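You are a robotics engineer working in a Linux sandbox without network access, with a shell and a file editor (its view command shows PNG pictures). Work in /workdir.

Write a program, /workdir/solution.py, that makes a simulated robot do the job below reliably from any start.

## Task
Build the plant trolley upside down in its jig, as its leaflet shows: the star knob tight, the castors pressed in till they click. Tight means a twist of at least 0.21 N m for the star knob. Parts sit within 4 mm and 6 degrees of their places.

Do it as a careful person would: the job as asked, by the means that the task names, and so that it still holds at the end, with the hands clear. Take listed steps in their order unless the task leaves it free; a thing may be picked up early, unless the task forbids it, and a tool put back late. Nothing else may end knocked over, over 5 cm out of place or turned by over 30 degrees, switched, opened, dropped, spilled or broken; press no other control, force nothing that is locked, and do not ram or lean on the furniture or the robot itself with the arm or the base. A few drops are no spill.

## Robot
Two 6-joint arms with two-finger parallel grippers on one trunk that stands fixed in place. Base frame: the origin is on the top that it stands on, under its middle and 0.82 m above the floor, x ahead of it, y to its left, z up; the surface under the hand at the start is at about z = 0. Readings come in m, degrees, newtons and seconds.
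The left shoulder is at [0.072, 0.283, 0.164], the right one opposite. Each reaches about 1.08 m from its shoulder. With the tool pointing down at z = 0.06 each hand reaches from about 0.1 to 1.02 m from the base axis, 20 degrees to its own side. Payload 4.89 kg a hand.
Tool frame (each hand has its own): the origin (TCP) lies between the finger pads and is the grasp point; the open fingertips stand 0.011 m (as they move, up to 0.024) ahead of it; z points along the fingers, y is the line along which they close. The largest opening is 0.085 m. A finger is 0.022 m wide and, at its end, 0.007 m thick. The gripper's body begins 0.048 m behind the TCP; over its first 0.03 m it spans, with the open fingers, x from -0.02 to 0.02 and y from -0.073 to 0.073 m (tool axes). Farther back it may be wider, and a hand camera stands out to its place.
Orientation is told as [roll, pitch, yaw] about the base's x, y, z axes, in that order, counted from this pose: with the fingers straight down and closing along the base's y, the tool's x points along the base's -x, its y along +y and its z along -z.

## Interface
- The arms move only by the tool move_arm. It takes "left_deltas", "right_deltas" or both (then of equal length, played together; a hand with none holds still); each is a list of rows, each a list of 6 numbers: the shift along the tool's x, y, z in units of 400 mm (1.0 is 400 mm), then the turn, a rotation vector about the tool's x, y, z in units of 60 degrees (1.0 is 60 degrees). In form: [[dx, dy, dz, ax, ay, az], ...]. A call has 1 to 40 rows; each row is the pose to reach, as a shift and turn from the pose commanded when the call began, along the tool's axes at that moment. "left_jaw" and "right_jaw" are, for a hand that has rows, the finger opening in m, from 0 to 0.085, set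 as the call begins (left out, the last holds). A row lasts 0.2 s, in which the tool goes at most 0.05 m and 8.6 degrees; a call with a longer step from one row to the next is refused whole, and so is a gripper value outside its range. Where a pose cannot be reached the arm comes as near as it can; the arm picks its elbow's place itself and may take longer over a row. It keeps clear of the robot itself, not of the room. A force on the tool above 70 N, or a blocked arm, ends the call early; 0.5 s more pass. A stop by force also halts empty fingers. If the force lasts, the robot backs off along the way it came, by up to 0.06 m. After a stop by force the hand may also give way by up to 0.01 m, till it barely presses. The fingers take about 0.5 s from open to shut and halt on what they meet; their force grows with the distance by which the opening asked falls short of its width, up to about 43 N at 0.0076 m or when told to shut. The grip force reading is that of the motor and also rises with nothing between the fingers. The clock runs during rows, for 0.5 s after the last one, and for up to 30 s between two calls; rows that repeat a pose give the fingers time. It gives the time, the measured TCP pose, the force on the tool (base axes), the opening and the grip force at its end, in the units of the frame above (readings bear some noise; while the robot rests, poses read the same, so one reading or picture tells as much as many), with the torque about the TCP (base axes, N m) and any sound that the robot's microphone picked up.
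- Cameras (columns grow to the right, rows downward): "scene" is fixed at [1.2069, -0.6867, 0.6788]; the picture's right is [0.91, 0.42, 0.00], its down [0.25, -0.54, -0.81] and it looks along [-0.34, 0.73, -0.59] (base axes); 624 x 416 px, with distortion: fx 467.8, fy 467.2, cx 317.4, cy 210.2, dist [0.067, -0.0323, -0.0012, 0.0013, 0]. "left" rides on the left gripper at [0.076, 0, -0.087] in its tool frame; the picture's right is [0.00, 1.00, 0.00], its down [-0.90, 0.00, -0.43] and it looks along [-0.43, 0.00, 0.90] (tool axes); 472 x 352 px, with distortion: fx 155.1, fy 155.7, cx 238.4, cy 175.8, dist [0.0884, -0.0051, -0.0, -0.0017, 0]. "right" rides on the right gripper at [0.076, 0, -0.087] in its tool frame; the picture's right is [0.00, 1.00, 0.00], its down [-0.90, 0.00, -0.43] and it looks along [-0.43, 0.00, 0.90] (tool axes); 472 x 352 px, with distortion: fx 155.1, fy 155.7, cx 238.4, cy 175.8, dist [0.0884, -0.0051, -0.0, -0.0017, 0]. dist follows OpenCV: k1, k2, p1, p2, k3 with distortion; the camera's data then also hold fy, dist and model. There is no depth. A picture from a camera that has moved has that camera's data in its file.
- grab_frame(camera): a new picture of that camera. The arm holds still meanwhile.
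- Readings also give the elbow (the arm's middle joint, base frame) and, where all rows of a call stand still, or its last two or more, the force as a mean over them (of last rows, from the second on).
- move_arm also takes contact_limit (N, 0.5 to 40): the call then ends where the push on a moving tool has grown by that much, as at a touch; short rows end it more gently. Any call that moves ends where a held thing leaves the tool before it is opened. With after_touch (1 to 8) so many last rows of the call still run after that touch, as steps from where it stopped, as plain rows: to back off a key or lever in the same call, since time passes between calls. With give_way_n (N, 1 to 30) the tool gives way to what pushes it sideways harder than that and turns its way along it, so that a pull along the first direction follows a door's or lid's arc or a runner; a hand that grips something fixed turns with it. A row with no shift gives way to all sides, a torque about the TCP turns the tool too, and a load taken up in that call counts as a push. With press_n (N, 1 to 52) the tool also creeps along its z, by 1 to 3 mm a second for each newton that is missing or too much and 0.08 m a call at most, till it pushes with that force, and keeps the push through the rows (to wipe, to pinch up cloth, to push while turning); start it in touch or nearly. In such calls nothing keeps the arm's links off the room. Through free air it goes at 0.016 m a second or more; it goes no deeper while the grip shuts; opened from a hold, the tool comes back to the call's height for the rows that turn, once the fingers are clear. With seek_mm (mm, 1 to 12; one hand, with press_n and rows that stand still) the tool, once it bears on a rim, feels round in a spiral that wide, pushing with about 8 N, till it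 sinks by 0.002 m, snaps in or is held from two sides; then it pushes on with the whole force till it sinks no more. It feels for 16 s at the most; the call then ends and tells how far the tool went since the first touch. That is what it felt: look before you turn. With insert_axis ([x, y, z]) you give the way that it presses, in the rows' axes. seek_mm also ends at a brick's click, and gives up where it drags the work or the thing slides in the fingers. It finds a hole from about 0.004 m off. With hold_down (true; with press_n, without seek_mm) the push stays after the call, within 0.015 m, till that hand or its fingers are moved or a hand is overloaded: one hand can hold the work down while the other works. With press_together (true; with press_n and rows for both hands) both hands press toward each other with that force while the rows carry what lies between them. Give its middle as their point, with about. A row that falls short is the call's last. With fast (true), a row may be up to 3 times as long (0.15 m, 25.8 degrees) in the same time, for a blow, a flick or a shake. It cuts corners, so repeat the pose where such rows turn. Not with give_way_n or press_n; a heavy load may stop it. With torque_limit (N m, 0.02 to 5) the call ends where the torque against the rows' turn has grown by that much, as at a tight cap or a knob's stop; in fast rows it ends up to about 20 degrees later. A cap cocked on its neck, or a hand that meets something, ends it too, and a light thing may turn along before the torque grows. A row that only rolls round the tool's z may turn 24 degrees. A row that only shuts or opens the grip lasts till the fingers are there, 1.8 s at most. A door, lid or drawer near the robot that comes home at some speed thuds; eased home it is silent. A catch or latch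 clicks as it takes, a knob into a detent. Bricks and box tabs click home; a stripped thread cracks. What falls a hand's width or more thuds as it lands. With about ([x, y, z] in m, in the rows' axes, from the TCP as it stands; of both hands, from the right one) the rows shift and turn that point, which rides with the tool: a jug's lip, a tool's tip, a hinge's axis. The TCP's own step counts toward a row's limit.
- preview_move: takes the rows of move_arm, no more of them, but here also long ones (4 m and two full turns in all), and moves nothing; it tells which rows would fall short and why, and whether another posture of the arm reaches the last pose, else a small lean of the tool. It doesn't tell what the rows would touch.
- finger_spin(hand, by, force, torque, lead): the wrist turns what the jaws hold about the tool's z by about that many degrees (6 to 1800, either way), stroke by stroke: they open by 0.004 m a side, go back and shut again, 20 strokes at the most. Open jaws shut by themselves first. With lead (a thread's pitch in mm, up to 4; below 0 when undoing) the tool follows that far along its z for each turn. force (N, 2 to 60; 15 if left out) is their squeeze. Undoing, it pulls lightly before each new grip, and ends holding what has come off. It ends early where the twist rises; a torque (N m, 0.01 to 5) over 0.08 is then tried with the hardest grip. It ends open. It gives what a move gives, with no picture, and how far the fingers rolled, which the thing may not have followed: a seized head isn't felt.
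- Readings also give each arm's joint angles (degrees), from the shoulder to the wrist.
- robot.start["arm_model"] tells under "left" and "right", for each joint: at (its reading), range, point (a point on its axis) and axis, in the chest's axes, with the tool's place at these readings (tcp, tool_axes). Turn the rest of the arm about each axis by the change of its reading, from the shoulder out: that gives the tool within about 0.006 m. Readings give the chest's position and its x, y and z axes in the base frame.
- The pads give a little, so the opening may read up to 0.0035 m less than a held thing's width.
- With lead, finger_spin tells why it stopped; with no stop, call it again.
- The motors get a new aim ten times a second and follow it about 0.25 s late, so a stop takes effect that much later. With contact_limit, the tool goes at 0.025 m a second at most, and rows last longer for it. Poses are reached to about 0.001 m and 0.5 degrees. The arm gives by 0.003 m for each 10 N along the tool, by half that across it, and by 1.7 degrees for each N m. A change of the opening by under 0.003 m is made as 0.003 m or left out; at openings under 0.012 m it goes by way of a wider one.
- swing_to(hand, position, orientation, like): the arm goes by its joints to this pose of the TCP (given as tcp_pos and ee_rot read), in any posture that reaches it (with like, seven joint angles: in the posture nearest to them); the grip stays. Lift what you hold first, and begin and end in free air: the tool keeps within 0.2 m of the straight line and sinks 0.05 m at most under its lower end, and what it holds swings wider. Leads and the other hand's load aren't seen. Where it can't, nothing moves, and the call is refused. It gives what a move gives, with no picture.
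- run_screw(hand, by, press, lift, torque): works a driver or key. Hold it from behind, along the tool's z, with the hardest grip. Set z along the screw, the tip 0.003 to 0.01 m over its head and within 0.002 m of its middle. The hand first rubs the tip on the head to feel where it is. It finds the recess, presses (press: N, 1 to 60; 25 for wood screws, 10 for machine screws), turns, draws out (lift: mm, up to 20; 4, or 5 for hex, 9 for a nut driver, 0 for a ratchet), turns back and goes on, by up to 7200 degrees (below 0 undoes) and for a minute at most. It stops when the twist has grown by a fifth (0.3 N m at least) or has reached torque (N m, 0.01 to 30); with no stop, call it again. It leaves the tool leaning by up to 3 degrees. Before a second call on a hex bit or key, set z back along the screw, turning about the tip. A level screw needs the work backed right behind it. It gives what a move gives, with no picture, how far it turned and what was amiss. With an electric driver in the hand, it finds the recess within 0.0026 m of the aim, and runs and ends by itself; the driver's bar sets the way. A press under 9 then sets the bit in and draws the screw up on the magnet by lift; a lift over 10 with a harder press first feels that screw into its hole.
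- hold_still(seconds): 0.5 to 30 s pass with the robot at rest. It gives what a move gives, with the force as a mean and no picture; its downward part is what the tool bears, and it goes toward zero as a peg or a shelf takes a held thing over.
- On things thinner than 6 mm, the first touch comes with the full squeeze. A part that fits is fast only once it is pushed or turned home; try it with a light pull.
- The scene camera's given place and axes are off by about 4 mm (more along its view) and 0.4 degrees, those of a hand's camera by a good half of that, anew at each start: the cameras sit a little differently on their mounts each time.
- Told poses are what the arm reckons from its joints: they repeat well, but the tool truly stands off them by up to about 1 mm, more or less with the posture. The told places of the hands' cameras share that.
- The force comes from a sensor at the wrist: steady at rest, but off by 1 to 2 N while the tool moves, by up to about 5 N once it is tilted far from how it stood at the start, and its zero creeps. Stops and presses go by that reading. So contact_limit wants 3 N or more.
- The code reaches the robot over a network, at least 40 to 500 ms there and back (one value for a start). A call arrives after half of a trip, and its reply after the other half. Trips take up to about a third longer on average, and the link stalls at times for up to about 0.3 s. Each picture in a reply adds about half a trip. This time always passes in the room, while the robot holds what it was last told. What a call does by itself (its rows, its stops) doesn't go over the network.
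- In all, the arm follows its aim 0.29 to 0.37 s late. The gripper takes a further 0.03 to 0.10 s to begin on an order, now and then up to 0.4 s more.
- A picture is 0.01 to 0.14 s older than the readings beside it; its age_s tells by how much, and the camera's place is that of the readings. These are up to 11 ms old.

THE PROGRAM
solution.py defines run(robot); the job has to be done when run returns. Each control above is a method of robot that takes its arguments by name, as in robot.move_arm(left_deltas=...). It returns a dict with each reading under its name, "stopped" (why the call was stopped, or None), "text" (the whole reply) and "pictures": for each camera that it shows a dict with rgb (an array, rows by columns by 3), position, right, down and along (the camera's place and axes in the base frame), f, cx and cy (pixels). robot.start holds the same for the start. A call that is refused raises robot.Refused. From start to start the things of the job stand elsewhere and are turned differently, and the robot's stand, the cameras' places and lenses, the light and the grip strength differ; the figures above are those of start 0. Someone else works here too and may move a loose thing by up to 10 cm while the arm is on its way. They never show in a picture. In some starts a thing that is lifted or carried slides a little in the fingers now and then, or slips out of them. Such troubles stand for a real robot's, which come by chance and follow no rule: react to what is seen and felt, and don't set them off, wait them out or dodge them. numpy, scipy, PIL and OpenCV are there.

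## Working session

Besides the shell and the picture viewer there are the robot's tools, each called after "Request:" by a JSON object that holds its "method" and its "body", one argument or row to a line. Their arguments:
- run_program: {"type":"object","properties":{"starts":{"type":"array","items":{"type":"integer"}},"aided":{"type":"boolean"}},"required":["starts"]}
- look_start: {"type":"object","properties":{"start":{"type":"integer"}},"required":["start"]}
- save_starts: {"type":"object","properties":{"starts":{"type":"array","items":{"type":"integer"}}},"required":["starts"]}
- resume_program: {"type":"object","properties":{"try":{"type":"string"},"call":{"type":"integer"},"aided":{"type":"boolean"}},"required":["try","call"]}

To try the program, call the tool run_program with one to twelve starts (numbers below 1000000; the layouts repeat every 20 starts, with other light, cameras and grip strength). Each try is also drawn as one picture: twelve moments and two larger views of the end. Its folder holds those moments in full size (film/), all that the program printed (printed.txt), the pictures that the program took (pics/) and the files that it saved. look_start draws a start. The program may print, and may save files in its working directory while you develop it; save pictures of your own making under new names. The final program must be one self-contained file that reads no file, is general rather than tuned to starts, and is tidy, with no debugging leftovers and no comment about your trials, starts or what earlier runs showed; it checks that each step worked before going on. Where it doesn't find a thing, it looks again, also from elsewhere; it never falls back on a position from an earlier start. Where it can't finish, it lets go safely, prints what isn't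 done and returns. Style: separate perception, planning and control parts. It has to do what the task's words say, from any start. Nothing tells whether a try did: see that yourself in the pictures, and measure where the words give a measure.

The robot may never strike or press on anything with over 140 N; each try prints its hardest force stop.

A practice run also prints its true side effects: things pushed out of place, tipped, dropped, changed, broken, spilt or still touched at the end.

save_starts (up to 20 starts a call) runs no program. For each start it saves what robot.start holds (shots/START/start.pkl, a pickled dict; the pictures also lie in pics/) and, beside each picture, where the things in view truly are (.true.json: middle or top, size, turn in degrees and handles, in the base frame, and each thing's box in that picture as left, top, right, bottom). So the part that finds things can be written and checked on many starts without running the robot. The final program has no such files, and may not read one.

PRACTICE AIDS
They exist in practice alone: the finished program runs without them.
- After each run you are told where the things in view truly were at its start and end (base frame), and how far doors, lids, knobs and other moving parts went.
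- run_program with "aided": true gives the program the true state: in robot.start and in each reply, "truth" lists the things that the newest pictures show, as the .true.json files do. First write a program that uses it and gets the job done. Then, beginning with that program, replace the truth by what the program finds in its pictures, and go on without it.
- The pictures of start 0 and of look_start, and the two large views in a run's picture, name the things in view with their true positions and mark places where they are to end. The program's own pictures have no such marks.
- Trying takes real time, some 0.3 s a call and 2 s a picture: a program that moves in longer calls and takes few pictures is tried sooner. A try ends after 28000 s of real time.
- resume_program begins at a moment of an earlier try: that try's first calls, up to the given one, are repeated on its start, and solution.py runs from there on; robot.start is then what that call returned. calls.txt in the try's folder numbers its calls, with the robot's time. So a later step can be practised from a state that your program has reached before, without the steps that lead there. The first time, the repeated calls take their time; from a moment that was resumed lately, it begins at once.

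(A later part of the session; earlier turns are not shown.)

```bash
cd /workdir; sed -n 325,476p src/0_head.py
```

```text
             pinches=((frame(x=0.004, z=-0.009), 0.051), (frame(x=0.004, z=-0.002, yaw=90), 0.0515)),
             rests=((0, 0), (90, 0), (-90, 0), (0, 90), (180, 0)))
SOCKET = Kind('socket', socket_pieces(), ROUND, count=4, stands=0.028,
              patches=(('shade', 0.01, -0.002), ('white', 0.026, -0.004)),
              width=0.022, grasps=((0, 0.0085), (0, 0.0055)), bite=0.0025, travel=0.020, slack=0.004,
              pinches=((frame(z=-0.004), 0.022), (frame(z=-0.018), 0.014), (frame(z=-0.013, roll=90), 0.026)),
              rests=((0, 0), (0, 79), (0, 100), (0, 180)))
CASTOR = Kind('castor', castor_pieces(), count=4, stands=0.0235, droop=2.0, patches=(('dark', 0.04, 0.024),),
              width=0.038, grasps=((0.009, -0.014),), travel=0.020, slack=0.005,
              pinches=((frame(*AXLE), 0.038),
                       *((frame(*AXLE, pitch=pitch) @ frame(y=side * 0.0145, yaw=90), 0.040)
                         for pitch in range(0, 180, 45) for side in (1, -1))),
              rests=((0, 50), (90, -79), (-90, -79), (90, 0), (-90, 0)),
              blind=tuple(frame(*AXLE, pitch=pitch) @ inverse(frame(*AXLE)) for pitch in range(-28, 29, 7)))
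LOOSE_KINDS = (CROSS_BEAM, WASHER, KNOB, GUARD, SOCKET, CASTOR)
FASTENED_KINDS = (KNOB, CASTOR)
# What a kind is laid out on: half its width, how far it goes on past the last part, and its top from the parts' origin.
RACKS = ((CASTOR, 0.019, 0.025, -0.0015), (SOCKET, 0.0175, 0.021, -0.0115), (WASHER, 0.008, 0.008, -0.003))

PAD_WIDTH = 0.022
FULL_OPENING = 0.085
CAMERA_IN_TOOL = frame(0.076, 0.0, -0.087, pitch=-25.6) @ frame(yaw=90)


def fingertip_reach(opening):
    """How far the fingertips stand ahead of the TCP."""
    return np.interp(opening, [0.022, 0.03, 0.044, 0.055, 0.07, 0.085], [0.0243, 0.0237, 0.0223, 0.0206, 0.0165, 0.011])


def gripper_pieces(opening):
    """The gripper as its camera sees it, in the tool's axes."""
    tip, gap = fingertip_reach(opening), opening / 2
    pad = cuboid((-0.011, gap + 0.001, tip - 0.037), (0.011, gap + 0.008, tip))
    root = cuboid((-0.014, gap, tip - 0.048), (0.014, gap + 0.026, tip - 0.038))
    back = np.vstack([root, cuboid((-0.007, gap + 0.005, tip - 0.012), (0.007, gap + 0.014, tip - 0.011))])
    link = np.vstack([root, cuboid((-0.02, 0.01, -0.07), (0.02, 0.07, -0.06))])
    clouds = [cloud * (1, side, 1) for cloud in (pad, back, link) for side in (1, -1)]
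    return [Piece(cloud) for cloud in clouds + [cuboid((-0.022, -0.07, -0.09), (0.022, 0.07, -0.05))]]


@dataclass(eq=False)
class Part:
    kind: Kind
    pose: np.ndarray
    fitted: bool = False
    lost: bool = False          # its pose is only where it was last known to be
    astray: bool = False        # it has left its place in the kit
    fast: bool = False          # it has clicked in or been screwed tight
    seat: 'Seat' = None         # that it was fitted into
    failed: list = field(default_factory=list)      # tool poses at which it could not be taken

    @property
    def box(self):
        return Box.around(self.pose, self.kind.low, self.kind.high)

    @property
    def cloud(self):
        return carried(self.pose, self.kind.cloud)

    @property
    def middle(self):
        return place(self.box.pose)


@dataclass(eq=False)
class Seat:
    """Where a part belongs, or may wait: a pose on the part that carries it."""
    kind: Kind
    base: Part
    offset: np.ndarray
    final: bool = True

    @property
    def pose(self):
        return self.base.pose @ self.offset

    @property
    def turns(self):
        """The turns about z at which a part may be put there."""
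        return ROUND if self.kind is KNOB and self.final else self.kind.turns

    def turned(self, turn):
        return replace(self, offset=self.offset @ frame(yaw=turn))

    def holds(self, part, leeway=0.0035):
        """Whether a part is in this seat. A knob or a castor may have some way to go yet."""
        if part.fast:
            return length(part.middle - Part(self.kind, self.pose).middle) < 0.012
        misses = np.array([twist_between(pose, part.pose) for pose in turned(self.pose, self.turns)])
        way_to_go = {KNOB: 0.013, CASTOR: 0.005}.get(self.kind, 0.002)
        near = length(misses[0, :2]) < leeway and -0.003 < misses[0, 2] < way_to_go
        return near and np.degrees(length(misses[:, 3:], axis=1).min()) < (9 if self.turns is ROUND else 4)


@dataclass
class Load:
    """A part in a gripper, with its pose in the tool's axes and its width between the pads."""
    part: Part
    hold: np.ndarray
    width: float
    match: float = 0.0          # how well a picture bore that pose out when it was taken
    doubts: int = 0             # from 2 on it is not fitted from this hold, from 4 on it is put down anywhere


def fixture(pose, low, high):
    return Part(Kind('fixture', slab(low, high, 'wood', None)), pose, fitted=True)


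@dataclass
class World:
    """What is known of the bench."""
    board: Part
    leaflet: Part
    parts: list = field(default_factory=list)
    fixtures: list = field(default_factory=list)

    @property
    def floor(self):
        return place(self.board.pose)[2]

    def ground(self, points):
        """The height of the board or the table under these points."""
        local = carried(inverse(self.board.pose), points)
        return self.floor - BOARD_THICKNESS * (np.abs(local[..., :2]) > BOARD.high[:2]).any(axis=-1)

    def all(self, kind):
        return [part for part in self.parts if part.kind is kind]

    def loose(self, kind):
        return [part for part in self.all(kind) if not part.fitted]

    def things(self, without=None):
        return [part for part in self.parts if part is not without and not part.lost] + self.fixtures + [self.leaflet]

    def near(self, point, without=None):
        return [thing for thing in self.things(without) if thing.box.distance(point) < 0.15]

    def add_fixtures(self):
        """Notes the racks, the washer's post and the jig's blocks, from the parts that they hold."""
        across, along = self.board.pose[:3, :2].T
        for kind, half, margin, top in RACKS:
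            rest = sorted(self.all(kind), key=lambda part: place(part.pose) @ along)
            while rest:
                first = place(rest[0].pose)
                row = [part for part in rest if abs((place(part.pose) - first) @ across) < half]
                rest = [part for part in rest if part not in row]
                span = (place(row[-1].pose) - first) @ along
                self.fixtures.append(fixture(frame(*first, heading(self.board.pose)),
                                             (-half, -margin, -kind.stands), (half, span + margin, top)))
        for beam, (x, y, half_x, half_y) in itertools.product(self.all(STUDDED_BEAM), JIG_BLOCKS):
            foot = beam.pose @ frame(x, y, -BEAM_HEIGHT)
            self.fixtures.append(fixture(foot, (-half_x, -half_y, 0), (half_x, half_y, 0.010)))
```

```bash
cd /workdir; cat src/3_control.py; sed -n 1,130p src/2_planning.py
```

```text
# ======================================================================================
# Control
# ======================================================================================

MOST_ROWS = 20                  # in one call


class Setback(Exception):
    """A step went wrong in a way that another attempt may mend."""


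class Stuck(Exception):
    """The job can't go on."""


class Hand:
    """One arm: keeps track of its commanded pose and offers guarded moves."""

    ROW_UNITS = np.r_[[0.4] * 3, [np.radians(60)] * 3]

    def __init__(self, robot, side):
        self.robot, self.side = robot, side
        self.load, self.clicks = None, 0
        self.read(robot.start)
        self.aim = self.pose.copy()

    def read(self, reply):
        roll, pitch, yaw = reply[f'{self.side}_ee_rot']
        self.pose = frame(*reply[f'{self.side}_tcp_pos'], yaw, pitch, roll) @ FINGERS_DOWN
        self.force = np.array(reply[f'{self.side}_ft_force'])
        self.opening = reply[f'{self.side}_width']
        self.stopped = reply.get('stopped') or ''
        heard = ' '.join(line for line in reply.get('text', '').splitlines() if line.startswith('heard'))
        self.clicks += 'snap' in heard or 'click' in heard

    @property
    def height(self):
        return place(self.pose)[2]

    def command(self, poses, jaw=None, **options):
        """Plays rows through these poses. Tells whether they ran to their end."""
        rows = [(twist_between(self.aim, pose) / self.ROW_UNITS).tolist() for pose in poses]
        if jaw is not None:
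            options[f'{self.side}_jaw'] = float(np.clip(jaw, 0, FULL_OPENING))
        self.read(self.robot.move_arm(**{f'{self.side}_deltas': rows}, **options))
        if 'line' in self.stopped:
            way = unit(place(poses[-1]) - place(self.aim))
            self.aim = shifted(self.aim, way * ((place(self.pose) - place(self.aim)) @ way))
        elif self.stopped or 'press_n' in options:
            self.aim = self.pose.copy()
        else:
            self.aim = poses[-1].copy()
        if self.load and self.opening < self.load.width / 2:
            raise Setback(f'the {self.unload().kind.name} slipped out')
        return not self.stopped

    def unload(self):
        """Takes note that the load is no longer held, and that nothing is known yet of where it ends up."""
        part = self.load.part
        part.pose, part.lost, self.load = self.pose @ self.load.hold, True, None
        return part

    def travel(self, poses, jaw=None):
        """Follows a path through free air."""
        for first in range(0, len(poses), MOST_ROWS):
            if not self.command(poses[first:first + MOST_ROWS], jaw if first == 0 else None):
                self.command([self.aim])        # time for fingers that have lost their load to shut
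                raise Setback(f'the {self.side} hand was stopped on its way')
        miss = twist_between(self.aim, self.pose)
        if length(miss[:3]) > 0.006 or length(miss[3:]) > 0.05:
            self.aim = self.pose.copy()
            raise Setback(f'the {self.side} hand fell short')
        self.aim = twisted(self.aim, 0.3 * miss)

    def line(self, goal, step):
        twist = twist_between(self.aim, goal)
        count = int(np.ceil(max(length(twist[:3]) / step, np.degrees(length(twist[3:])) / 5, 1e-6)))
        return np.array([twisted(self.aim, twist * (index + 1) / count) for index in range(count)])

    def glide(self, goal, step=0.02, jaw=None):
        """A short straight move through free air."""
        self.travel(self.line(goal, step), jaw)

    def retreat(self, goal):
        """Draws back from a touch. Only in free air does the pose show what is commanded, so it may take two moves."""
        for _ in range(2):
            if length(place(goal) - place(self.pose)) > 0.002:
                with contextlib.suppress(Setback):
                    self.glide(goal)
                self.aim = self.pose.copy()

    def creep(self, shift, limit=5.0):
        """A slow straight move, slowest at its end, that stops at a touch. Tells whether it touched."""
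        to_go = np.r_[np.arange(0, 0.008, 0.0016), np.arange(0.008, length(shift), 0.004)][::-1]
        poses = [shifted(self.aim, shift - rest * unit(shift)) for rest in to_go if rest <= length(shift)]
        return not all(self.command(poses[first:first + MOST_ROWS], contact_limit=limit)
                       for first in range(0, len(poses), MOST_ROWS))

    def seek(self, reach):
        """Feels round on a rim for the way down, so many mm wide. Tells whether it found one."""
        return not self.command([self.aim] * 2, press_n=8, seek_mm=reach, insert_axis=(-self.aim[2, :3]).tolist())

    def lower(self, height, slack, reach):
        """Goes down to a height, feeling for the way in if it stops short. Tells whether it came within some slack."""
        def arrived():
            return self.clicks > 0 or self.height < height + slack

        for _ in range(3):
            self.creep((height - 0.003 - self.height) * UP)
            over_rim = shifted(self.aim, 0.002 * UP)
            if not (arrived() or self.seek(reach) or arrived()):
                self.glide(over_rim)
                reach += 2
            elif arrived():
                return True
        return False

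    def wipe(self, shift):
        """Slides the fingertips along, bearing down lightly."""
        self.command(self.line(shifted(self.aim, shift), 0.004), press_n=4, insert_axis=(-self.aim[2, :3]).tolist())

    def set_fingers(self, opening):
        self.command([self.aim] * 2, opening)

    def grasp(self, width):
        """Shuts the fingers softly, then hard. Tells whether they hold something of that width."""
        shut = self.command([self.aim] * 2, width - 0.002) and self.command([self.aim] * 2, 0.0)
        return shut and abs(self.opening - width) < 0.004

    def relax(self):
        """Takes the push off whatever the hand bears on."""
        if length(place(self.pose) - place(self.aim)) > 0.0012:
            self.command(self.line(shifted(self.aim, place(self.pose) - place(self.aim)), 0.006))

    def press(self, most):
        """Pushes straight down in small steps till something clicks. Tells whether it did."""
        rest, start = self.force.copy(), self.height
        for _ in range(20):
            push = self.force - rest
            if self.clicks or push[2] > most or start - self.height > 0.008:
                break
            self.command([shifted(self.aim, np.r_[np.clip(push[:2] / 5000, -0.0015, 0.0015), -0.003])])
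        return self.clicks > 0

    def screw(self, torque, lead, height):
        """Turns what is between the fingers till it is tight, following it down to a height. Tells whether it is."""
        for _ in range(6):
            self.read(self.robot.finger_spin(hand=self.side, by=1800, force=20, torque=torque, lead=lead))
            self.aim = self.pose.copy()
            if self.stopped:
                return 'torque' in self.stopped
            self.creep((height - self.height) * UP)
        return False

    def picture(self):
        return self.robot.grab_frame(camera=self.side)['pictures'][self.side]


class Station:
    """Both hands at the bench: takes each about while the other is out of its way, and lets them look."""

    def __init__(self, hands, planner):
        self.hands, self.planner, self.world = hands, planner, planner.world
        self.mounts = {side: np.zeros(6) for side in SIDES}
        self.parked = set()

    def go(self, hand, goal, opening=None):
        for other in self.hands.values():
            if other is not hand:
                self.park(other)
        self.parked.discard(hand)
        widest = max(hand.opening, opening or 0.0)
        hand.travel(self.planner.route(hand.side, hand.aim, goal, widest, hand.load), opening)

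    def park(self, hand):
        if hand not in self.parked:
            hand.travel(self.planner.route(hand.side, hand.aim, self.planner.park(hand.side), hand.opening, hand.load))
            self.parked.add(hand)

    def look(self, hand):
        view = View.of_hand(hand.picture(), hand.pose, hand.opening, self.mounts[hand.side], hand.side)
        view.balance(self.world.board)
        return view

    def views_of(self, point, yaws, offset, sides=SIDES):
        """Pictures of a point from several sides, by the hand that gets there best."""
        options = {side: self.planner.viewpoints(side, point, yaws, offset) for side in sides}
        hand, views = self.hands[min(sides, key=lambda side: options[side][1])], []
        for pose in options[hand.side][0]:
            try:
                self.go(hand, pose, FULL_OPENING)
            except Setback as setback:
                print(f'Looking from where the hand is: {setback}.')
            views.append(self.look(hand))
        return views


# ======================================================================================
# Planning
# ======================================================================================

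SIDES = ('left', 'right')
LEANS = (0, 4, 8, 12, 16, 20, 23, 25, 27, 30, 33)
ROW_SHIFT, ROW_TURN = 0.04, 8.0
FINGER_PLAY = 0.014             # how much wider than a part the fingers open
LINK_HEIGHT = 0.06              # that the arm keeps over the table
MOVE_COST = 4.0                 # of setting a part down on its way, in units of strain
EASY_COST = 25.0                # under which a plan is taken without seeking a longer one


class ArmModel:
    """The links of one arm, for telling whether it reaches a pose and where they lie then."""

    def __init__(self, start, side):
        model = start['arm_model'][side]
        chest = np.array(start['chest axes'])
        points = np.array(model['point']) @ chest + start['chest position']
        axes = np.array(model['axis']) @ chest
        self.base = points[0]
        self.upper, self.fore = (length(np.cross(points[b] - points[a], axes[1])) for a, b in ((1, 3), (3, 4)))
        self.offset = (points[5] - points[0]) @ axes[1]
        self.wrist = abs((points[6] - points[5]) @ axes[5])
        self.tool = abs((np.array(model['tcp']) - model['point'][5]) @ model['axis'][6])
        widest = np.radians(model['range'][3][1])
        self.span = np.sqrt(self.upper ** 2 + self.fore ** 2 - 2 * self.upper * self.fore * np.cos(widest))
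        self.most_roll = model['range'][6][1]

    def solve(self, poses):
        """For each pose: reach to spare, bearing, wrist roll, and spheres (x, y, z, radius) around the links."""
        along = poses[:, :3, 2]
        hub = place(poses) - self.tool * along
        out = hub - self.base
        bearing = np.arctan2(out[:, 1], out[:, 0]) - np.arcsin(np.clip(self.offset / length(out[:, :2], axis=1), -1, 1))
        ahead = np.c_[np.cos(bearing), np.sin(bearing), np.zeros(len(poses))]
        across = np.cross(UP, ahead)
        neck = unit(np.cross(along, across))
        knuckle = hub - self.wrist * neck
        wrist = knuckle - self.offset * across
        stretch = length(wrist - self.base, axis=1)
        rise = np.arcsin((wrist - self.base)[:, 2] / stretch) + np.arccos(np.clip(
            (self.upper ** 2 + stretch ** 2 - self.fore ** 2) / (2 * self.upper * stretch), -1, 1))
        elbow = self.base + self.upper * (np.cos(rise)[:, None] * ahead + np.sin(rise)[:, None] * UP)
        front = -poses[:, :3, 0]
        roll = np.degrees(np.arctan2((np.cross(front, neck) * along).sum(axis=1), (front * neck).sum(axis=1)))
        inward, housing = np.sign(self.offset) * across, elbow + 0.235 * (wrist - elbow)
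        links = [(elbow + 0.02 * inward, elbow + 0.14 * inward, 0.058, 4),
                 (elbow + 0.007 * inward, housing + 0.007 * inward, 0.052, 5),
                 (housing + 0.007 * inward, wrist + 0.007 * inward, 0.0455, 14),
                 (wrist, knuckle, 0.041, 6), (knuckle, hub, 0.041, 4), (hub, hub + 0.084 * along, 0.04, 4)]
        spheres = [np.c_[a + (b - a) * share, np.full(len(poses), radius)]
                   for a, b, radius, count in links for share in np.linspace(0, 1, count)]
        return self.span - stretch, np.degrees(bearing), roll, np.stack(spheres, axis=1)


def gripper_spheres(opening):
    """Spheres (x, y, z, radius) round the gripper, its fingertips as far out as when they close on something."""
    tip, gap = fingertip_reach(opening - FINGER_PLAY), opening / 2
    finger = [(x, gap + y, tip, 0.0) for x in (-PAD_WIDTH / 2, PAD_WIDTH / 2) for y in (0.0, 0.007)]
    finger += [(x, gap + 0.008, tip - 0.018, 0.008) for x in (-0.004, 0.004)]
    finger += [(0.0, gap + 0.0035, tip - 0.0035, 0.0035)]
    finger += [(0.0, gap + 0.015, tip - 0.038, 0.015), (0.0, 0.053, -0.063, 0.02)]
    body = [(0, 0, -0.085, 0.04), (0, 0, -0.125, 0.04), (*place(CAMERA_IN_TOOL), 0.025)]
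    return np.vstack([finger, np.array(finger) * (1, -1, 1, 1), body])


def load_spheres(load):
    kind = load.part.kind
    points = cuboid(kind.low, kind.high, ((kind.high - kind.low) / 0.02).astype(int) + 2)
    return np.c_[carried(load.hold, points), np.zeros(len(points))]


def leaning(yaw, lean=0.0, towards=0.0):
    """A tool pose at the origin, the fingers leaning out of the vertical towards a heading."""
    return frame(yaw=towards, pitch=-lean) @ frame(yaw=yaw - towards) @ FINGERS_DOWN


def look_pose(work):
    """The pose from which the hand's camera shows the spot where the fingers are to work."""
    look = work @ frame(x=-0.04, z=-0.07)
    look[..., 2, 3] = np.maximum(look[..., 2, 3], work[..., 2, 3] + 0.045)
    return look


def way_out(tool, part, width):
    """The shift that takes open fingers clear of a part: upwards, but along the faces of the pads."""
    way = unit(UP - tool[2, 1] * tool[:3, 1])
    lowest = (carried(tool, gripper_spheres(width + FINGER_PLAY)[:4, :3]) @ way).min()
    return way * ((part.cloud @ way).max() - lowest + 0.01)


@dataclass
class Grip:
    """A tool pose in a part's axes. With a plain one, from above and across its y, the part can be fitted."""
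    pose: np.ndarray
    width: float
    cost: float
    plain: bool


@functools.cache
def plain_grips(kind):
    grips, deepest = [], max(depth for _, depth in kind.grasps)
    for (spot, depth), lean, way, yaw in itertools.product(kind.grasps, LEANS, (1, -1), (0, 180)):
        if lean or way > 0:
            slope = np.radians(lean)
            aside = max(PAD_WIDTH / 2 - kind.bite / max(np.tan(slope), 1e-6), 0.0) * np.cos(slope)
            tip = frame(spot + way * aside, kind.middle[1], PAD_WIDTH / 2 * np.sin(slope) - depth)
            grips.append(Grip(tip @ leaning(yaw, way * lean) @ frame(z=-fingertip_reach(kind.width)), kind.width,
                              600 * (deepest - depth), plain=kind is not KNOB or not lean))
    return grips


@functools.cache
def pinch_grips(kind):
    """Grips from all round each of a kind's pinches, where no wider bit of the part comes between the pads."""
    grips, points = [], surface_points(kind.pieces)[0]
    holds = ((0.0, 0.011, 1.0), (0.0, 0.006, 1.5), (0.0, 0.003, 3.0), (0.006, 0.004, 3.0), (-0.006, 0.004, 3.0))
    for (pinch, width), pitch, yaw, (aside, past, cost) in itertools.product(kind.pinches, ROUND, (0, 180), holds):
        tip = pinch @ frame(pitch=pitch) @ frame(x=aside, z=past, yaw=yaw)
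        x, y, z = carried(inverse(tip), points).T
        covered = (np.abs(x) < PAD_WIDTH / 2 + 0.0015) & (z < 0.0015)
        if np.abs(y[covered]).max() < width / 2 + 0.0008 and z[covered].min() > -0.06:
            grips.append(Grip(tip @ frame(z=-fingertip_reach(width)), width, cost, plain=False))
    return grips
```

```bash
cd /workdir; sed -n 1,330p src/1_perception.py
```

```text
# ======================================================================================
# Perception
# ======================================================================================

FAINTEST_EDGE = 5.0             # grey levels a pixel
GREYS = {'white', 'steel', 'tyre', 'dark'}
BLEED = 0.4                     # pixels by which a light patch may look wider than it is


def blurred(image, pixels):
    return cv2.GaussianBlur(image.astype(np.float32), (0, 0), pixels)


def quantile(values, weights, share):
    order = np.argsort(values)
    return values[order][np.searchsorted(np.cumsum(weights[order]), share * weights.sum())]


class View:
    """A picture with its camera's geometry and the things that stand in the camera's way."""

    def __init__(self, picture, told, mount=np.zeros(6), screens=(), side=None):
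        self.rgb = blurred(np.asarray(picture['rgb'])[..., :3], 0.6)
        self.focal = np.array([picture['f'], picture.get('fy', picture['f'])])
        self.centre = np.array([picture['cx'], picture['cy']])
        self.lens = np.array(picture.get('dist', np.zeros(5)), float)
        self.told, self.screens, self.side = told, list(screens), side
        self.remount(mount)

    @staticmethod
    def of_scene(picture):
        told = frame(*picture['position'])
        left, _, right = np.linalg.svd(np.array([picture['right'], picture['down'], picture['along']]).T)
        told[:3, :3] = left @ right
        return View(picture, told)

    @staticmethod
    def of_hand(picture, tool, opening, mount, side):
        """The camera's place follows from the tool's pose, so that what it sees is placed as the fingers need it."""
        return View(picture, tool @ CAMERA_IN_TOOL, mount, [(tool, gripper_pieces(opening))], side)

    def remount(self, mount):
        self.pose = twisted(self.told, mount)

    def among(self, parts):
        """The same view, knowing that these parts may hide what lies behind them."""
        view = copy.copy(self)
        view.screens = self.screens + [(part.pose, part.kind.pieces) for part in parts]
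        return view

    def balance(self, board):
        """Scales the colours so that the lit parts of the kit's board, the bluest thing there, have its usual one."""
        points = carried(board.pose, cuboid(BOARD.low * (1, 1, 0), BOARD.high, (60, 60, 1)))
        points = points[self.shows(points)]
        if len(points) > 20:
            colours, areas = self.colours(self.project(points)) + 1, length(points - place(self.pose), axis=1) ** -2
            blueness = np.log(colours) @ (-0.5, -0.5, 1.0)
            bare = blueness > quantile(blueness, areas, 0.8) - 0.05
            colours, light = colours[bare], colours[bare].sum(axis=1)
            lit = (light >= quantile(light, areas[bare], 0.5)) & (light <= quantile(light, areas[bare], 0.9))
            scaled = self.rgb * (BOARD_COLOUR / np.median(colours[lit], axis=0)).astype(np.float32)
            clipped = np.clip((self.rgb - 235) / 15, 0, 1)
            self.rgb = scaled + clipped * (scaled.max(axis=-1, keepdims=True) - scaled)

    def flat(self, points):
        local = (points - place(self.pose)) @ self.pose[:3, :3]
        return local[..., :2] / np.maximum(local[..., 2:], 1e-3)

    def project(self, points):
        x, y = np.moveaxis(np.clip(self.flat(points), -2.5, 2.5), -1, 0)
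        k1, k2, p1, p2, k3 = self.lens
        square = x * x + y * y
        bounded = np.minimum(square, 4.0)
        scale = 1 + bounded * (k1 + bounded * (k2 + bounded * k3))
        bent = [x * scale + 2 * p1 * x * y + p2 * (square + 2 * x * x),
                y * scale + p1 * (square + 2 * y * y) + 2 * p2 * x * y]
        return np.stack(bent, axis=-1) * self.focal + self.centre

    def colours(self, pixels, image=None):
        image = self.rgb if image is None else image
        flat = pixels.reshape(-1, 2).astype(np.float32)
        padded = np.vstack([flat, np.zeros((-len(flat) % 512 + 512, 2), np.float32)]).reshape(-1, 512, 2)
        values = cv2.remap(image, padded, None, cv2.INTER_LINEAR, borderMode=cv2.BORDER_REPLICATE)
        return values.reshape(-1, 3)[:len(flat)].reshape(pixels.shape[:-1] + (3,))

    def shows(self, points):
        """Which points lie in the picture with nothing known in front of them."""
        pixels = self.project(points)
        seen = np.all((pixels > 3) & (pixels < np.array(self.rgb.shape[1::-1]) - 4), axis=-1)
        seen &= (points - place(self.pose)) @ self.pose[:3, 2] > 0.01
        for pose, pieces in self.screens:
            local, eye = carried(inverse(pose), points), place(inverse(pose) @ self.pose)
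            for piece in pieces:
                if piece.solid:
                    seen &= ~crosses(local, eye, piece.planes, grow=0.001)
        return seen

    def silhouette(self, clouds):
        """Which pixels some convex solids cover."""
        covered = np.zeros(self.rgb.shape[:2], np.uint8)
        for cloud in clouds:
            ahead = cloud[np.abs(self.flat(cloud)).max(axis=1) < 2.5]
            if len(ahead):
                cv2.fillConvexPoly(covered, cv2.convexHull(self.project(ahead).round().astype(np.int32)), 1)
        return covered > 0

    def shows_well(self, kind, pose):
        """Whether the picture shows a whole part, and from above."""
        steep = unit(place(self.pose) - place(pose))[2] > 0.65
        return steep and self.shows(carried(pose, 0.2 * kind.middle + 0.8 * cuboid(kind.low, kind.high))).all()


@dataclass
class Outline:
    """Samples of the edges that a part would show: points in its axes and normals in the picture."""
    points: np.ndarray
    normals: np.ndarray
    contrasts: np.ndarray
    owners: np.ndarray


def outline_of(view, kind, pose, spacing=1.5):
    eye = place(inverse(pose) @ view.pose)
    samples = [np.zeros((0, 9))]
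    for number, piece in enumerate(kind.pieces):
        edge_on = not piece.solid and abs(unit(eye - piece.cloud.mean(axis=0)) @ piece.normal) < 0.25
        if piece.contrast is None or edge_on:
            continue
        flat = view.flat(carried(pose, piece.cloud)) * view.focal
        order = cv2.convexHull(flat.astype(np.float32), returnPoints=False)[:, 0]
        order = np.r_[order, order[0]][::-1 if piece.hole else 1]
        run = np.r_[0, np.cumsum(length(np.diff(flat[order], axis=0), axis=1))]
        count = int(np.clip(run[-1] / spacing, 12, 160))
        steps = (np.arange(count) + 0.5) * run[-1] / count
        before, points, after = (np.stack([np.interp((steps + ahead) % run[-1], run, axis)
                                           for axis in piece.cloud[order].T], axis=1) for ahead in (-0.7, 0, 0.7))
        along = unit(view.project(carried(pose, after)) - view.project(carried(pose, before)))
        seen = view.shows(carried(pose, points))
        for other in kind.pieces:
            if other.solid and other is not piece:
                blends = piece.solid and other.stuff == piece.stuff
                seen &= ~crosses(points, eye, other.planes, -0.0003, -1.0 if blends else 0.0)
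        samples.append(np.c_[points, along[:, 1], -along[:, 0], np.tile(piece.contrast + (number,), (count, 1))][seen])
    samples = np.vstack(samples)
    return Outline(samples[:, :3], samples[:, 3:5], samples[:, 5:8], samples[:, 8].astype(int))


def edge_strength(view, pixels, outline):
    """How sharply the colour steps at these pixels (..., sample, 2) in the way the outline expects."""
    step = (view.colours(pixels - 0.7 * outline.normals) - view.colours(pixels + 0.7 * outline.normals)) / 1.4
    return np.where(outline.contrasts.any(axis=1), (step * outline.contrasts).sum(axis=-1), length(step, axis=-1))


def nearest_edges(view, pixels, outline, reach):
    """For each sample: how far along its normal the picture's edge lies, and how much to trust it."""
    offsets = np.arange(-reach - 0.5, reach + 0.75, 0.5)
    strength = edge_strength(view, pixels + offsets[:, None, None] * outline.normals, outline)
    strength *= 200 / (view.colours(pixels).mean(axis=-1) + 50)
    inner, before, after = strength[1:-1], strength[:-2], strength[2:]
    peaks = np.where((inner >= before) & (inner >= after), inner, 0)
    best = (peaks * np.exp(-0.5 * (offsets[1:-1, None] / reach) ** 2)).argmax(axis=0), np.arange(len(pixels))
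    bend = np.minimum(before[best] - 2 * inner[best] + after[best], -1e-6)
    gaps = offsets[1:-1][best[0]] + 0.25 * np.clip((before[best] - after[best]) / bend, -1, 1)
    return gaps, np.clip((peaks[best] - 0.6 * FAINTEST_EDGE) / (1.4 * FAINTEST_EDGE), 0, 1)


def tints(colours):
    """Lightness, and how warm and how green the colours are for it."""
    red, green, blue = np.moveaxis(colours, -1, 0)
    light = (red + green + blue) / 3 + 1
    return light, (red - blue) / light, (green - (red + blue) / 2) / light


def looks_like(stuff, colours):
    """Which colours could be this stuff, in light or shade."""
    light, warm, verdant = tints(colours)
    plain = (verdant < 0.12) & (warm < 0.2)
    return {'green': verdant > 0.09,
            'wood': (warm > -0.1) & (verdant < 0.15),
            'white': (verdant < 0.12) & (warm < 0.13) & (light > 80),
            'steel': plain,
            'tyre': plain & (light > 45),
            'dark': plain & (light < 125),
            None: light > 0}[stuff]


def stands_out_as(stuff, colours):
    """How much, from 0 to 1, the colours are this stuff rather than board, wood or shadow."""
    light, warm, verdant = tints(colours)
    grey = np.minimum.reduce([(0.1 - verdant) / 0.04, (0.15 - warm) / 0.08, (warm + 0.23) / 0.07])
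    return np.clip({'green': (verdant - 0.1) / 0.1,
                    'wood': np.minimum((warm - 0.05) / 0.1, (0.15 - verdant) / 0.05),
                    'white': np.minimum(grey, (light - 100) / 80),
                    'steel': np.minimum(grey, (light - 70) / 50),
                    'tyre': np.minimum(grey, (light - 40) / 80),
                    'dark': np.minimum(grey, (140 - light) / 40),
                    'paper': np.minimum.reduce([grey, (warm + 0.14) / 0.06, (light - 60) / 30]),
                    'cool': 1 - warm / 0.4,
                    'shade': np.minimum((140 - light) / 60, (0.15 - verdant) / 0.05)}[stuff], 0, 1)


def right_stuff(view, kind, pixels, outline):
    """Which samples have their piece's colour on its side of the outline."""
    colours = view.colours(pixels - 2.0 * outline.normals)
    right = np.zeros(len(pixels), bool)
    for number in np.unique(outline.owners):
        own = outline.owners == number
        right[own] = looks_like(kind.pieces[number].stuff, colours[own])
    return right


def fit(views, kind, guess, spread, pivot=None, reaches=(3.0, 2.0, 2.0, 1.5)):
    """Moves a pose till the part's outline lies on the pictures' edges, allowing for light that bleeds over them.

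    spread tells how far the pose may be off, as three shifts and three turns along the pivot's axes.
    Returns the pose and the share of the outline that the pictures bear out.
    """
    pivot = frame(*place(guess)) if pivot is None else pivot
    held = inverse(pivot) @ guess
    scale = np.r_[spread[:3], np.radians(spread[3:])]
    state = np.zeros(7)
    for reach in reaches:
        pose = twisted(pivot, state[:6] * scale) @ held
        nudged = twisted(pivot, (state[:6] + 0.01 * np.eye(6)) * scale) @ held
        slopes, gaps, trust, tinted, shares = [], [], [], [], []
        for view in views:
            outline = outline_of(view, kind, pose)
            pixels = view.project(carried(pose, outline.points))
            moves = ((view.project(carried(nudged, outline.points)) - pixels) * outline.normals).sum(axis=-1).T / 0.01
            inner, outer = (view.colours(pixels + way * outline.normals).mean(axis=-1) for way in (-2.5, 2.5))
            bleed = BLEED * np.tanh((inner - outer) / 50)
            pixels += state[6] * bleed[:, None] * outline.normals
            found = nearest_edges(view, pixels, outline, reach)
            slopes.append(np.c_[moves, bleed])
            gaps.append(found[0])
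            trust.append(found[1])
            tinted.append(right_stuff(view, kind, pixels, outline))
            shares.append(1 / np.maximum(np.bincount(outline.owners)[outline.owners], 12) ** 0.7)
        slopes, gaps, trust, tinted, shares = map(np.concatenate, (slopes, gaps, trust, tinted, shares))
        if len(gaps) < 10:
            return guess, 0.0
        step = np.zeros(7)
        for _ in range(5):
            weights = trust / (1 + ((gaps - slopes @ step) / (0.3 * reach)) ** 2) ** 2
            step = np.linalg.solve(slopes.T * weights @ slopes + np.eye(7), slopes.T * weights @ gaps - state)
        state += step
    leeway = 0.7 + 0.0005 * views[0].focal[0] / length(place(guess) - place(views[0].pose))
    agreed = trust * tinted * (np.abs(gaps - slopes @ step) < leeway)
    return twisted(pivot, state[:6] * scale) @ held, float(np.average(agreed, weights=shares))


def sweep(view, kind, guess, radius, yaws=(0,), axes=np.eye(3)[:2]):
    """The pose near a guess, shifted along two axes and turned about the vertical, with the strongest edges."""
    pitch = max(length(place(guess) - place(view.pose)) / view.focal[0], radius / 12)
    steps = np.arange(-np.ceil(radius / pitch), np.ceil(radius / pitch) + 1) * pitch
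    shifts = np.stack(np.meshgrid(steps, steps), axis=-1).reshape(-1, 2) @ axes
    best, best_pose = -np.inf, guess
    for yaw in yaws:
        pose = shifted(frame(yaw=yaw) @ shifted(guess, -place(guess)), place(guess))
        outline = outline_of(view, kind, pose, spacing=2.5)
        if len(outline.points) >= 8:
            strength = edge_strength(view, view.project(carried(pose, outline.points) + shifts[:, None]), outline)
            score = np.tanh(strength / (4 * FAINTEST_EDGE)).mean(axis=1)
            if score.max() > best:
                best, best_pose = score.max(), shifted(pose, shifts[score.argmax()])
    return best_pose


def find_sheet(views, stuff, sheet, guess, reach, step):
    """Where near a guess a rectangle has its stuff just inside its edges and not just outside, or None.

    reach tells how far to look: two level shifts and a turn.
    """
    middle, half = (sheet.high + sheet.low) / 2, (sheet.high - sheet.low) / 2
    grid = cuboid((-1, -1, 0), (1, 1, 0), (16, 16, 1))
    border = grid[np.abs(grid).max(axis=1) == 1]
    steps = [np.arange(-extent, extent + 1e-6, pitch) for extent, pitch in zip(reach, (step, step, 200 * step))]
    shifts = np.array(list(itertools.product(*steps[:2], [0.0])))
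    turns = [shifted(frame(yaw=yaw) @ shifted(guess, -place(guess)), place(guess)) for yaw in steps[2]]
    scores = np.zeros((len(turns), len(shifts)))
    for view in views:
        image = blurred(np.dstack([stands_out_as(stuff, view.rgb)] * 3), 1.5)
        image[[0, -1]] = image[:, [0, -1]] = 0.5
        for (number, turn), way in itertools.product(enumerate(turns), (-1, 1)):
            pixels = view.project(carried(turn, middle + border * (half + way * step)) + shifts[:, None])
            scores[number] -= way * view.colours(pixels, image)[..., 0].mean(axis=1)
    turn, shift = np.unravel_index(scores.argmax(), scores.shape)
    return shifted(turns[turn], shifts[shift]) if scores.max() > 0.25 else None


def fit_sheet(views, sheet, guess):
    return fit(views, sheet, guess, (0.01, 0.01, 0, 0, 0, 2), reaches=(12.0, 8.0, 5.0, 3.0, 2.0))[0]


def find_board(view):
    """The kit's board, cool-coloured on the warm table within the hands' reach, or None."""
    pose = find_sheet([view], 'cool', BOARD, frame(0.75, 0.0, BOARD_THICKNESS), (0.35, 0.4, 12), 0.015)
    return None if pose is None else Part(BOARD, fit_sheet([view], BOARD, pose))


def find_leaflet(view, board):
    """The leaflet that leans behind the board, or None."""
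    behind = board.pose @ frame(BOARD.low[0] - 0.09, 0.0, -BOARD_THICKNESS, pitch=LEAFLET_SLOPE)
    pose = find_sheet([view], 'paper', LEAFLET, behind, (0.11, 0.4, 10), 0.01)
    return None if pose is None else Part(LEAFLET, fit_sheet([view], LEAFLET, pose))


def sight_board(views, board):
    """Brings the board's pose up to date from the hands' pictures; the scene camera may be some cm off."""
    pose = find_sheet(views, 'cool', BOARD, board.pose, (0.05, 0.05, 4), 0.005)
    board.pose = fit_sheet(views, BOARD, board.pose if pose is None else pose)


def sight_leaflet(views, leaflet):
    """The same for the leaflet."""
    for reach, step in (((0.05, 0.05, 4), 0.005), ((0.006, 0.006, 1.2), 0.0015)):
        pose = find_sheet(views, 'paper', LEAFLET, leaflet.pose, reach, step)
        leaflet.pose = leaflet.pose if pose is None else pose


def find_labels(views, board):
    """The white label on the board's far edge, if there is one, since it could be taken for a part."""
    pose = find_sheet(views, 'white', LABEL, board.pose @ frame(x=BOARD.high[0] - 0.015), (0.009, 0.36, 0), 0.003)
    return [] if pose is None else [Part(LABEL, pose, fitted=True)]


def likely_spots(view, board, patch, height, most):
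    """Points at a height over the board where the picture shows a patch of some stuff, the clearest first."""
```

```bash
cd /workdir; sed -n 330,623p src/1_perception.py
```

```text
    """Points at a height over the board where the picture shows a patch of some stuff, the clearest first."""
    stuff, size, _ = patch
    pitch = 0.002
    points = carried(shifted(board.pose, UP * height), level_grid(BOARD.high + 0.12, pitch))
    shown = view.shows(points.reshape(-1, 3)).reshape(points.shape[:2])
    likeness = stands_out_as(stuff, view.colours(view.project(points))) * shown
    centre, surround = (blurred(likeness, share * size / pitch) for share in (0.3, 0.6))
    clearness = (centre - surround) * shown * (unit(place(view.pose) - points)[..., 2] > 0.6)
    peaks = (clearness > 0.04) & (clearness == cv2.dilate(clearness, np.ones((9, 9))))
    return points[peaks][np.argsort(-clearness[peaks])][:most]


LEVEL_SPREAD = (0.005, 0.005, 0, 0, 0, 6)
LEAST_MATCH, SURE_MATCH = 0.5, 0.7


def borne_out(kind, pose, match):
    """Whether a match is good enough. A lying castor has faint edges: grey on blue and black on black."""
    return match > (0.38 if kind.edges(pose) is CASTOR.whole else LEAST_MATCH)


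def recognise(view, kind, guess, radius):
    """The part standing upright with its middle near a guess, turned any way, and how well the picture bears it out."""
    middle = kind.middle * (1, 1, 0)
    span = 1 if kind.turns is ROUND else 360 // len(kind.turns)
    tries = []
    for yaw in range(0, span, 12):
        pose = frame(*place(guess), yaw=yaw) @ frame(*-middle) @ frame(pitch=kind.droop)
        tries.append(fit([view], kind, sweep(view, kind, pose, radius), LEVEL_SPREAD, reaches=(2.5, 1.5)))
    tries.sort(key=lambda found: -found[1])
    return max((fit([view], kind, pose, LEVEL_SPREAD) for pose, _ in tries[:4]), key=lambda found: found[1])


def sight(view, part, world, radius=0.006):
    """Brings a resting part's pose up to date from a picture. Tells whether it is there."""
    view, edges = view.among(world.near(part.middle, part)), part.kind.edges(part.pose)
    yaws = range(-32, 33, 8) if edges is KNOB else (0,)
    pose, match = fit([view], edges, sweep(view, edges, part.pose, radius, yaws), LEVEL_SPREAD)
    there = borne_out(part.kind, pose, match)
    if there:
        part.pose = pose
    return there


def sight_seat(view, seat, world):
    """Brings the pose of the part that carries a seat up to date, going by the seat's hole where it has one.

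    Tells whether that part is there.
    """
    seen = sight(view, seat.base, world, 0.004)
    if seat.kind in (GUARD, SOCKET):
        hole = shifted(seat.pose, -UP * place(seat.offset)[2])
        found, match = fit([view.among(world.near(place(hole), seat.base))], HOLE, hole, LEVEL_SPREAD)
        if match > LEAST_MATCH:
            seat.base.pose = shifted(seat.base.pose, place(found) - place(hole))
    return seen


def stuff_maps(view, kind, world):
    """For each stuff of a kind: how much each pixel speaks for it (1) or against it (-1); 0 on known look-alikes."""
    stuffs = set(kind.appearance.stuffs)
    alike = {None} | stuffs | (GREYS if stuffs & GREYS else set())
    known = view.silhouette(carried(pose, piece.cloud) for pose, pieces in view.among(world.things()).screens
                            for piece in pieces if piece.solid and piece.stuff in alike)
    if 'wood' in stuffs:
        known |= ~view.silhouette([world.board.cloud])
    known[[0, -1]] = known[:, [0, -1]] = True
    return {stuff: blurred(np.where(known, 0.0, 2 * stands_out_as(stuff, view.rgb) - 1), 1.0) for stuff in stuffs}


def stray_spots(views, kind, world, near, radius):
    """Points where the pictures show a kind's colours on nothing known, the clearest and the nearest first."""
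    pitch, size = 0.003, np.sort(kind.high - kind.low)[1]
    plane = level_grid(BOARD.high[:2] + (0.08, 0.2), pitch)
    layers = np.array([carried(world.board.pose, plane + UP * (0.3 * size + raised)) for raised in (0, 0.012, 0.024)])
    total, count = np.zeros((2,) + layers.shape[:3], np.float32)
    for view in views:
        likeness = np.clip(np.max(list(stuff_maps(view, kind, world).values()), axis=0) + 0.5, 0, 1)
        shown = view.shows(layers.reshape(-1, 3)).reshape(count.shape) & (unit(place(view.pose) - layers)[..., 2] > 0.6)
        total += shown * view.colours(view.project(layers), np.dstack([likeness] * 3))[..., 0] ** 3
        count += shown
    clearness = np.array([blurred(layer, 0.25 * size / pitch) - blurred(layer, 0.7 * size / pitch)
                          for layer in total / (count + 0.5)])
    clearness /= 1 + (layers[..., 2] - world.floor) / 0.2
    best = clearness.max(axis=0)
    peaks = np.argwhere((best > 0.02) & (best == cv2.dilate(best, np.ones((13, 13)))))
    spots = [(layers[clearness[:, i, j].argmax(), i, j], best[i, j]) for i, j in peaks]
    ranked = [(value / (1 + (length((spot - near)[:2]) / radius) ** 2), spot) for spot, value in spots]
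    return [spot for value, spot in sorted(ranked, key=lambda item: -item[0]) if value > 0.015]


def coverage(views, maps, kind, poses):
    """For each pose, how well the part's silhouettes would cover its colours in the pictures."""
    look, total = kind.appearance, 0.0
    points = carried(poses, look.points)
    for view, images in zip(views, maps):
        to_eye = np.einsum('ij,ijk->ik', place(view.pose) - points.mean(axis=1), poses[:, :3, :3])
        areas = look.areas[(to_eye @ look.DIRECTIONS.T).argmax(axis=1)]
        pixels = view.project(points).astype(np.float32)
        for stuff, image in images.items():
            own = look.stuffs == stuff
            total += (cv2.remap(image, pixels[:, own].copy(), None, cv2.INTER_LINEAR) * areas[:, own]).sum(axis=1)
    return total / len(views)


def climb(score, pivot, spread, count):
    """Scatters poses round a pivot and lets each climb a score. Returns those that kept up, the best first."""
    random = np.random.default_rng(0)
    spread = np.r_[spread[:3], np.radians(spread[3:])]
    poses = twisted(pivot, random.normal(size=(count, 6)) * spread)
    scores = score(poses)
    for step in range(48):
        stride = np.minimum(spread, [0.005] * 3 + [0.3 * (step % 2)] * 3) * 0.95 ** step
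        tried = twisted(poses, random.normal(size=(len(poses), 6)) * stride)
        gains = score(tried) - scores
        poses[gains > 0], scores = tried[gains > 0], scores + np.maximum(gains, 0)
        if step % 8 == 7:
            best = np.argsort(-scores)[:int(0.65 * len(scores))]
            poses, scores = poses[best], scores[best]
    return poses


def distinct(poses, kind, most):
    """The first poses that are clearly turned against each other."""
    kept = []
    for pose in poses:
        alike = turned(pose, kind.turns)[:, :3, :3]
        if len(kept) < most and all(np.einsum('ijk,jk->i', alike, other[:3, :3]).max() < 2.9 for other in kept):
            kept.append(pose)
    return kept


def settled(kind, pose, world):
    """A measured pose, set right: level if it nearly is, and bearing on the nearest support under the part."""
    if kind is WASHER and pose[2, 2] < 0:
        pose = pose @ frame(*2 * kind.middle, roll=180)
    if abs(pose[2, 2]) > 0.993 and kind is not CROSS_BEAM:
        pose = frame(*Part(kind, pose).middle, heading(pose), roll=180 * (pose[2, 2] < 0)) @ frame(*-kind.middle)
    cloud = carried(pose, kind.cloud)
    gaps = [cloud[:, 2] - world.ground(cloud)]
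    for thing in world.near(place(pose)):
        gap = cloud[:, 2] - thing.cloud[:, 2].max()
        gaps.append(gap[(gap > -0.003) & (thing.box.distance(cloud - np.outer(gap + 0.001, UP)) < 0)])
    least = np.concatenate(gaps).min()
    return shifted(pose, -least * UP) if least < 0.003 else pose


def find_tumbled(views, kind, point, world):
    """The part that lies near a point, any way up, as (pose, match)."""
    maps = [stuff_maps(view, kind, world) for view in views]
    things = world.near(point)
    views = [view.among(things) for view in views]
    size, centred = kind.high - kind.low, frame(*-kind.middle)
    boxes = [thing.box for thing in things if thing.kind is not CASTOR and thing.box.distance(point) < length(size)]

    def likelihood(poses):
        """Its colours count for a pose; reaching into the ground or, unless upright, into things counts against it."""
        clouds = carried(poses, kind.appearance.points[:40])
        tipped = poses[:, 2, 2:3] < 0.99
        sunk = [world.ground(clouds) - clouds[..., 2]] + [-box.distance(clouds) * tipped for box in boxes]
        return coverage(views, maps, kind, poses) - np.clip(np.max(sunk, axis=(0, 2)) - 0.002, 0, None) / 0.02

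    def best_fit(guesses):
        spread, reaches = (0.004, 0.004, 0.004, 10, 10, 10), (4.0, 3.0, 2.0, 2.0, 1.5)
        found = [fit(views, kind.whole, guess, spread, guess @ inverse(centred), reaches) for guess in guesses]
        scores = likelihood(np.array([pose for pose, _ in found]))
        best = (scores + [match for _, match in found]).argmax()
        return found[best][0], found[best][1] * (scores[best] > 0.1)

    shift = max(0.008, size.max() / 7)
    scatter = (shift, shift, 0.008, kind.tumbles, kind.tumbles, 170)
    swarm = climb(lambda poses: likelihood(poses @ centred), frame(*point), scatter, 1500)
    pose, match = best_fit(distinct(swarm @ centred, kind, 16))
    if kind.blind:
        pose, match = best_fit(pose @ np.array(kind.blind))
    return settled(kind, pose, world), match


def between_pads(tool):
    """A frame between the finger pads, with y across them and z along them as steeply down as can be."""
    return tool @ frame(z=0.015, pitch=np.degrees(np.arctan2(-tool[2, 0], -tool[2, 2])))


def find_gripped(view, tool, load):
    """How a part lies in the fingers that closed on it where it rested, and how well the picture bears that out."""
    kind, pivot, taken = load.part.kind, between_pads(tool), tool @ load.hold
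    spread = (0.001, 0.002, 0.0002, 0.2, 0.3, 8.0 if kind is KNOB else 0.3)
    guesses = {aside: shifted(taken, aside * pivot[:3, 0]) for aside in (0, -0.0025, 0.0025)}
    found = [(*fit([view], kind.edges(taken), guess, spread, pivot, (4.0, 3.0, 2.0, 1.5)), aside)
             for aside, guess in guesses.items()]
    pose, match, _ = max(found, key=lambda item: item[1] - 20 * abs(item[2]))
    return (inverse(tool) @ pose, match) if match > LEAST_MATCH else (load.hold, 0.0)


def find_held(view, tool, load):
    """How a carried part lies in the fingers: as before or, if the picture tells so, slid and tipped."""
    hold = load.hold if load.match else find_gripped(view, tool, load)[0]
    kind, pivot, taken = load.part.kind, between_pads(tool), tool @ hold
    edges = kind.edges(taken)
    pose, match = fit([view], edges, taken, (0.00005, 0.001, 0.00005, 0.1, 0.1, 0.1), pivot, (3.0, 2.0, 1.5))
    taken = pose if match > LEAST_MATCH else taken
    found = [(max(match, 0.35) + 0.17, taken)]
    if match < max(load.match, 0.7) - 0.12:
        slides = np.arange(-0.004 * bool(load.doubts), 0.027, 0.003)
        for slide, tip in itertools.product(slides, (0, -6, 6, -14, 14, -25, 25, -38, 38)):
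            slid, sway = pivot @ frame(z=slide), 400 * max(slide - 0.005, 0)
            guess = slid @ frame(pitch=tip) @ inverse(pivot) @ taken
            if Part(kind, guess).box.distance(place(tool @ frame(z=0.02))) < 0.004:
                spread = (0.0004, 0.0005, 0.002, 0.2, 1 + abs(tip) / 4 + sway, 0.3)
                pose, match = fit([view], edges, guess, spread, slid)
                tipped = tilt(inverse(taken) @ pose) - 1.5 * sway
                found.append((match - np.interp(tipped, (0, 8, 40), (0, 0.1, 0.18)), pose))
    pose = max(found, key=lambda item: item[0])[1]
    if length(place(pose) - place(taken)) > 0.01:
        pivot = shifted(pivot, Part(kind, pose).middle - place(pivot))
        pose = fit([view], edges, pose, (0.002, 0.0005, 0.002, 0.2, 8, 0.3), pivot, (3.0, 3.0, 2.0, 2.0))[0]
    return inverse(tool) @ pose


def find_beams(views, world):
    """Beams that lie flat, known by their pairs of holes, as (pose, match)."""
    holes = []
    for view in views:
        for spot in likely_spots(view, world.board, HOLE.patches[0], HOLE.stands, 16):
            pose, match = fit([view], HOLE, sweep(view, HOLE, frame(*spot), 0.004), LEVEL_SPREAD)
            if match > LEAST_MATCH and all(length(place(pose) - hole) > 0.01 for hole in holes):
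                holes.append(place(pose))
    guesses = [frame(*(a + b) / 2, yaw=np.degrees(np.arctan2(*(b - a)[1::-1])))
               for a, b in itertools.combinations(holes, 2) if abs(length(a - b) - 2 * HOLE_PITCH) < 0.012]
    return [max((fit([view], STUDDED_BEAM, guess, LEVEL_SPREAD) for view in views
                 if view.shows(carried(guess, circle(HOLE_PITCH, count=2))).any()), key=lambda found: found[1])
            for guess in guesses]


def find_parts(views, kind, world):
    """All upright parts of a kind that the pictures agree on, as (pose, match), the best first."""
    if kind is CROSS_BEAM:
        return sorted((item for item in find_beams(views, world) if item[1] > SURE_MATCH), key=lambda item: -item[1])
    found = []
    for view, patch in itertools.product(views, kind.patches):
        for spot in likely_spots(view, world.board, patch, kind.stands + patch[2], 12):
            if any(match > 0.85 and Part(kind, pose).box.distance(spot) < 0 for pose, match in found):
                continue
            pose, match = recognise(view, kind, frame(*spot[:2], world.floor + kind.stands), 0.3 * patch[1])
            if match > LEAST_MATCH and view.shows_well(kind, pose):
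                matches = [match] + [fit([other], kind, sweep(other, kind, pose, 0.003), LEVEL_SPREAD)[1]
                                     for other in views if other is not view and other.shows_well(kind, pose)]
                found.append((pose, sum(matches) / (len(matches) + 0.15)))
    return sorted((item for item in found if item[1] > LEAST_MATCH), key=lambda item: -item[1])


def find_marks(views, world):
    """Round holes at the heights where the kit has them, as (kind, pose)."""
    marks = []
    for kind, view in itertools.product((SOCKET, GUARD, HOLE), views):
        patch = kind.patches[0]
        for spot in likely_spots(view, world.board, patch, kind.stands + patch[2], 10):
            if all(length(spot - place(pose)) > 0.025 for _, pose in marks):
                pose, match = recognise(view, kind, frame(*spot[:2], world.floor + kind.stands), 0.3 * patch[1])
                if match > 0.85 and view.shows_well(kind, pose):
                    marks.append((SOCKET if kind is SOCKET else HOLE, pose))
    return marks


def calibrate(views, marks):
    """How a hand's camera truly sits on its mount, from round marks that it saw from several sides."""
    mount = np.zeros(6)
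    spread = np.r_[[0.003] * 3, [np.radians(0.25)] * 3]
    points = np.array([place(pose) for _, pose in marks])
    for radius in (0.008, 0.002):
        sightings = []
        for view, (number, (kind, _)) in itertools.product(views, enumerate(marks)):
            view.remount(mount)
            guess = frame(*points[number])
            around = carried(guess, circle(0.02, count=8))
            if view.shows(around).all() and unit(place(view.pose) - points[number])[2] > 0.7:
                pose, match = fit([view], kind, sweep(view, kind, guess, radius), LEVEL_SPREAD)
                if match > 0.65:
                    sightings.append((view, number, view.project(place(pose))))

        def misses(values):
            moved = points + np.c_[values[6:].reshape(-1, 2), np.zeros(len(points))] * 0.01
            errors = [values]
            for view, number, pixel in sightings:
                view.remount(values[:6] * spread)
                errors.append((view.project(moved[number]) - pixel) / 0.3)
            return np.concatenate(errors)

        solved = least_squares(misses, np.r_[mount / spread, np.zeros(2 * len(points))], loss='soft_l1', f_scale=1.5)
        mount = solved.x[:6] * spread
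        points[:, :2] += solved.x[6:].reshape(-1, 2) * 0.01
    for view in views:
        view.remount(mount)
    return mount, len(sightings), float(np.median(np.abs(solved.fun[len(solved.x):])) * 0.3 if sightings else np.inf)
```

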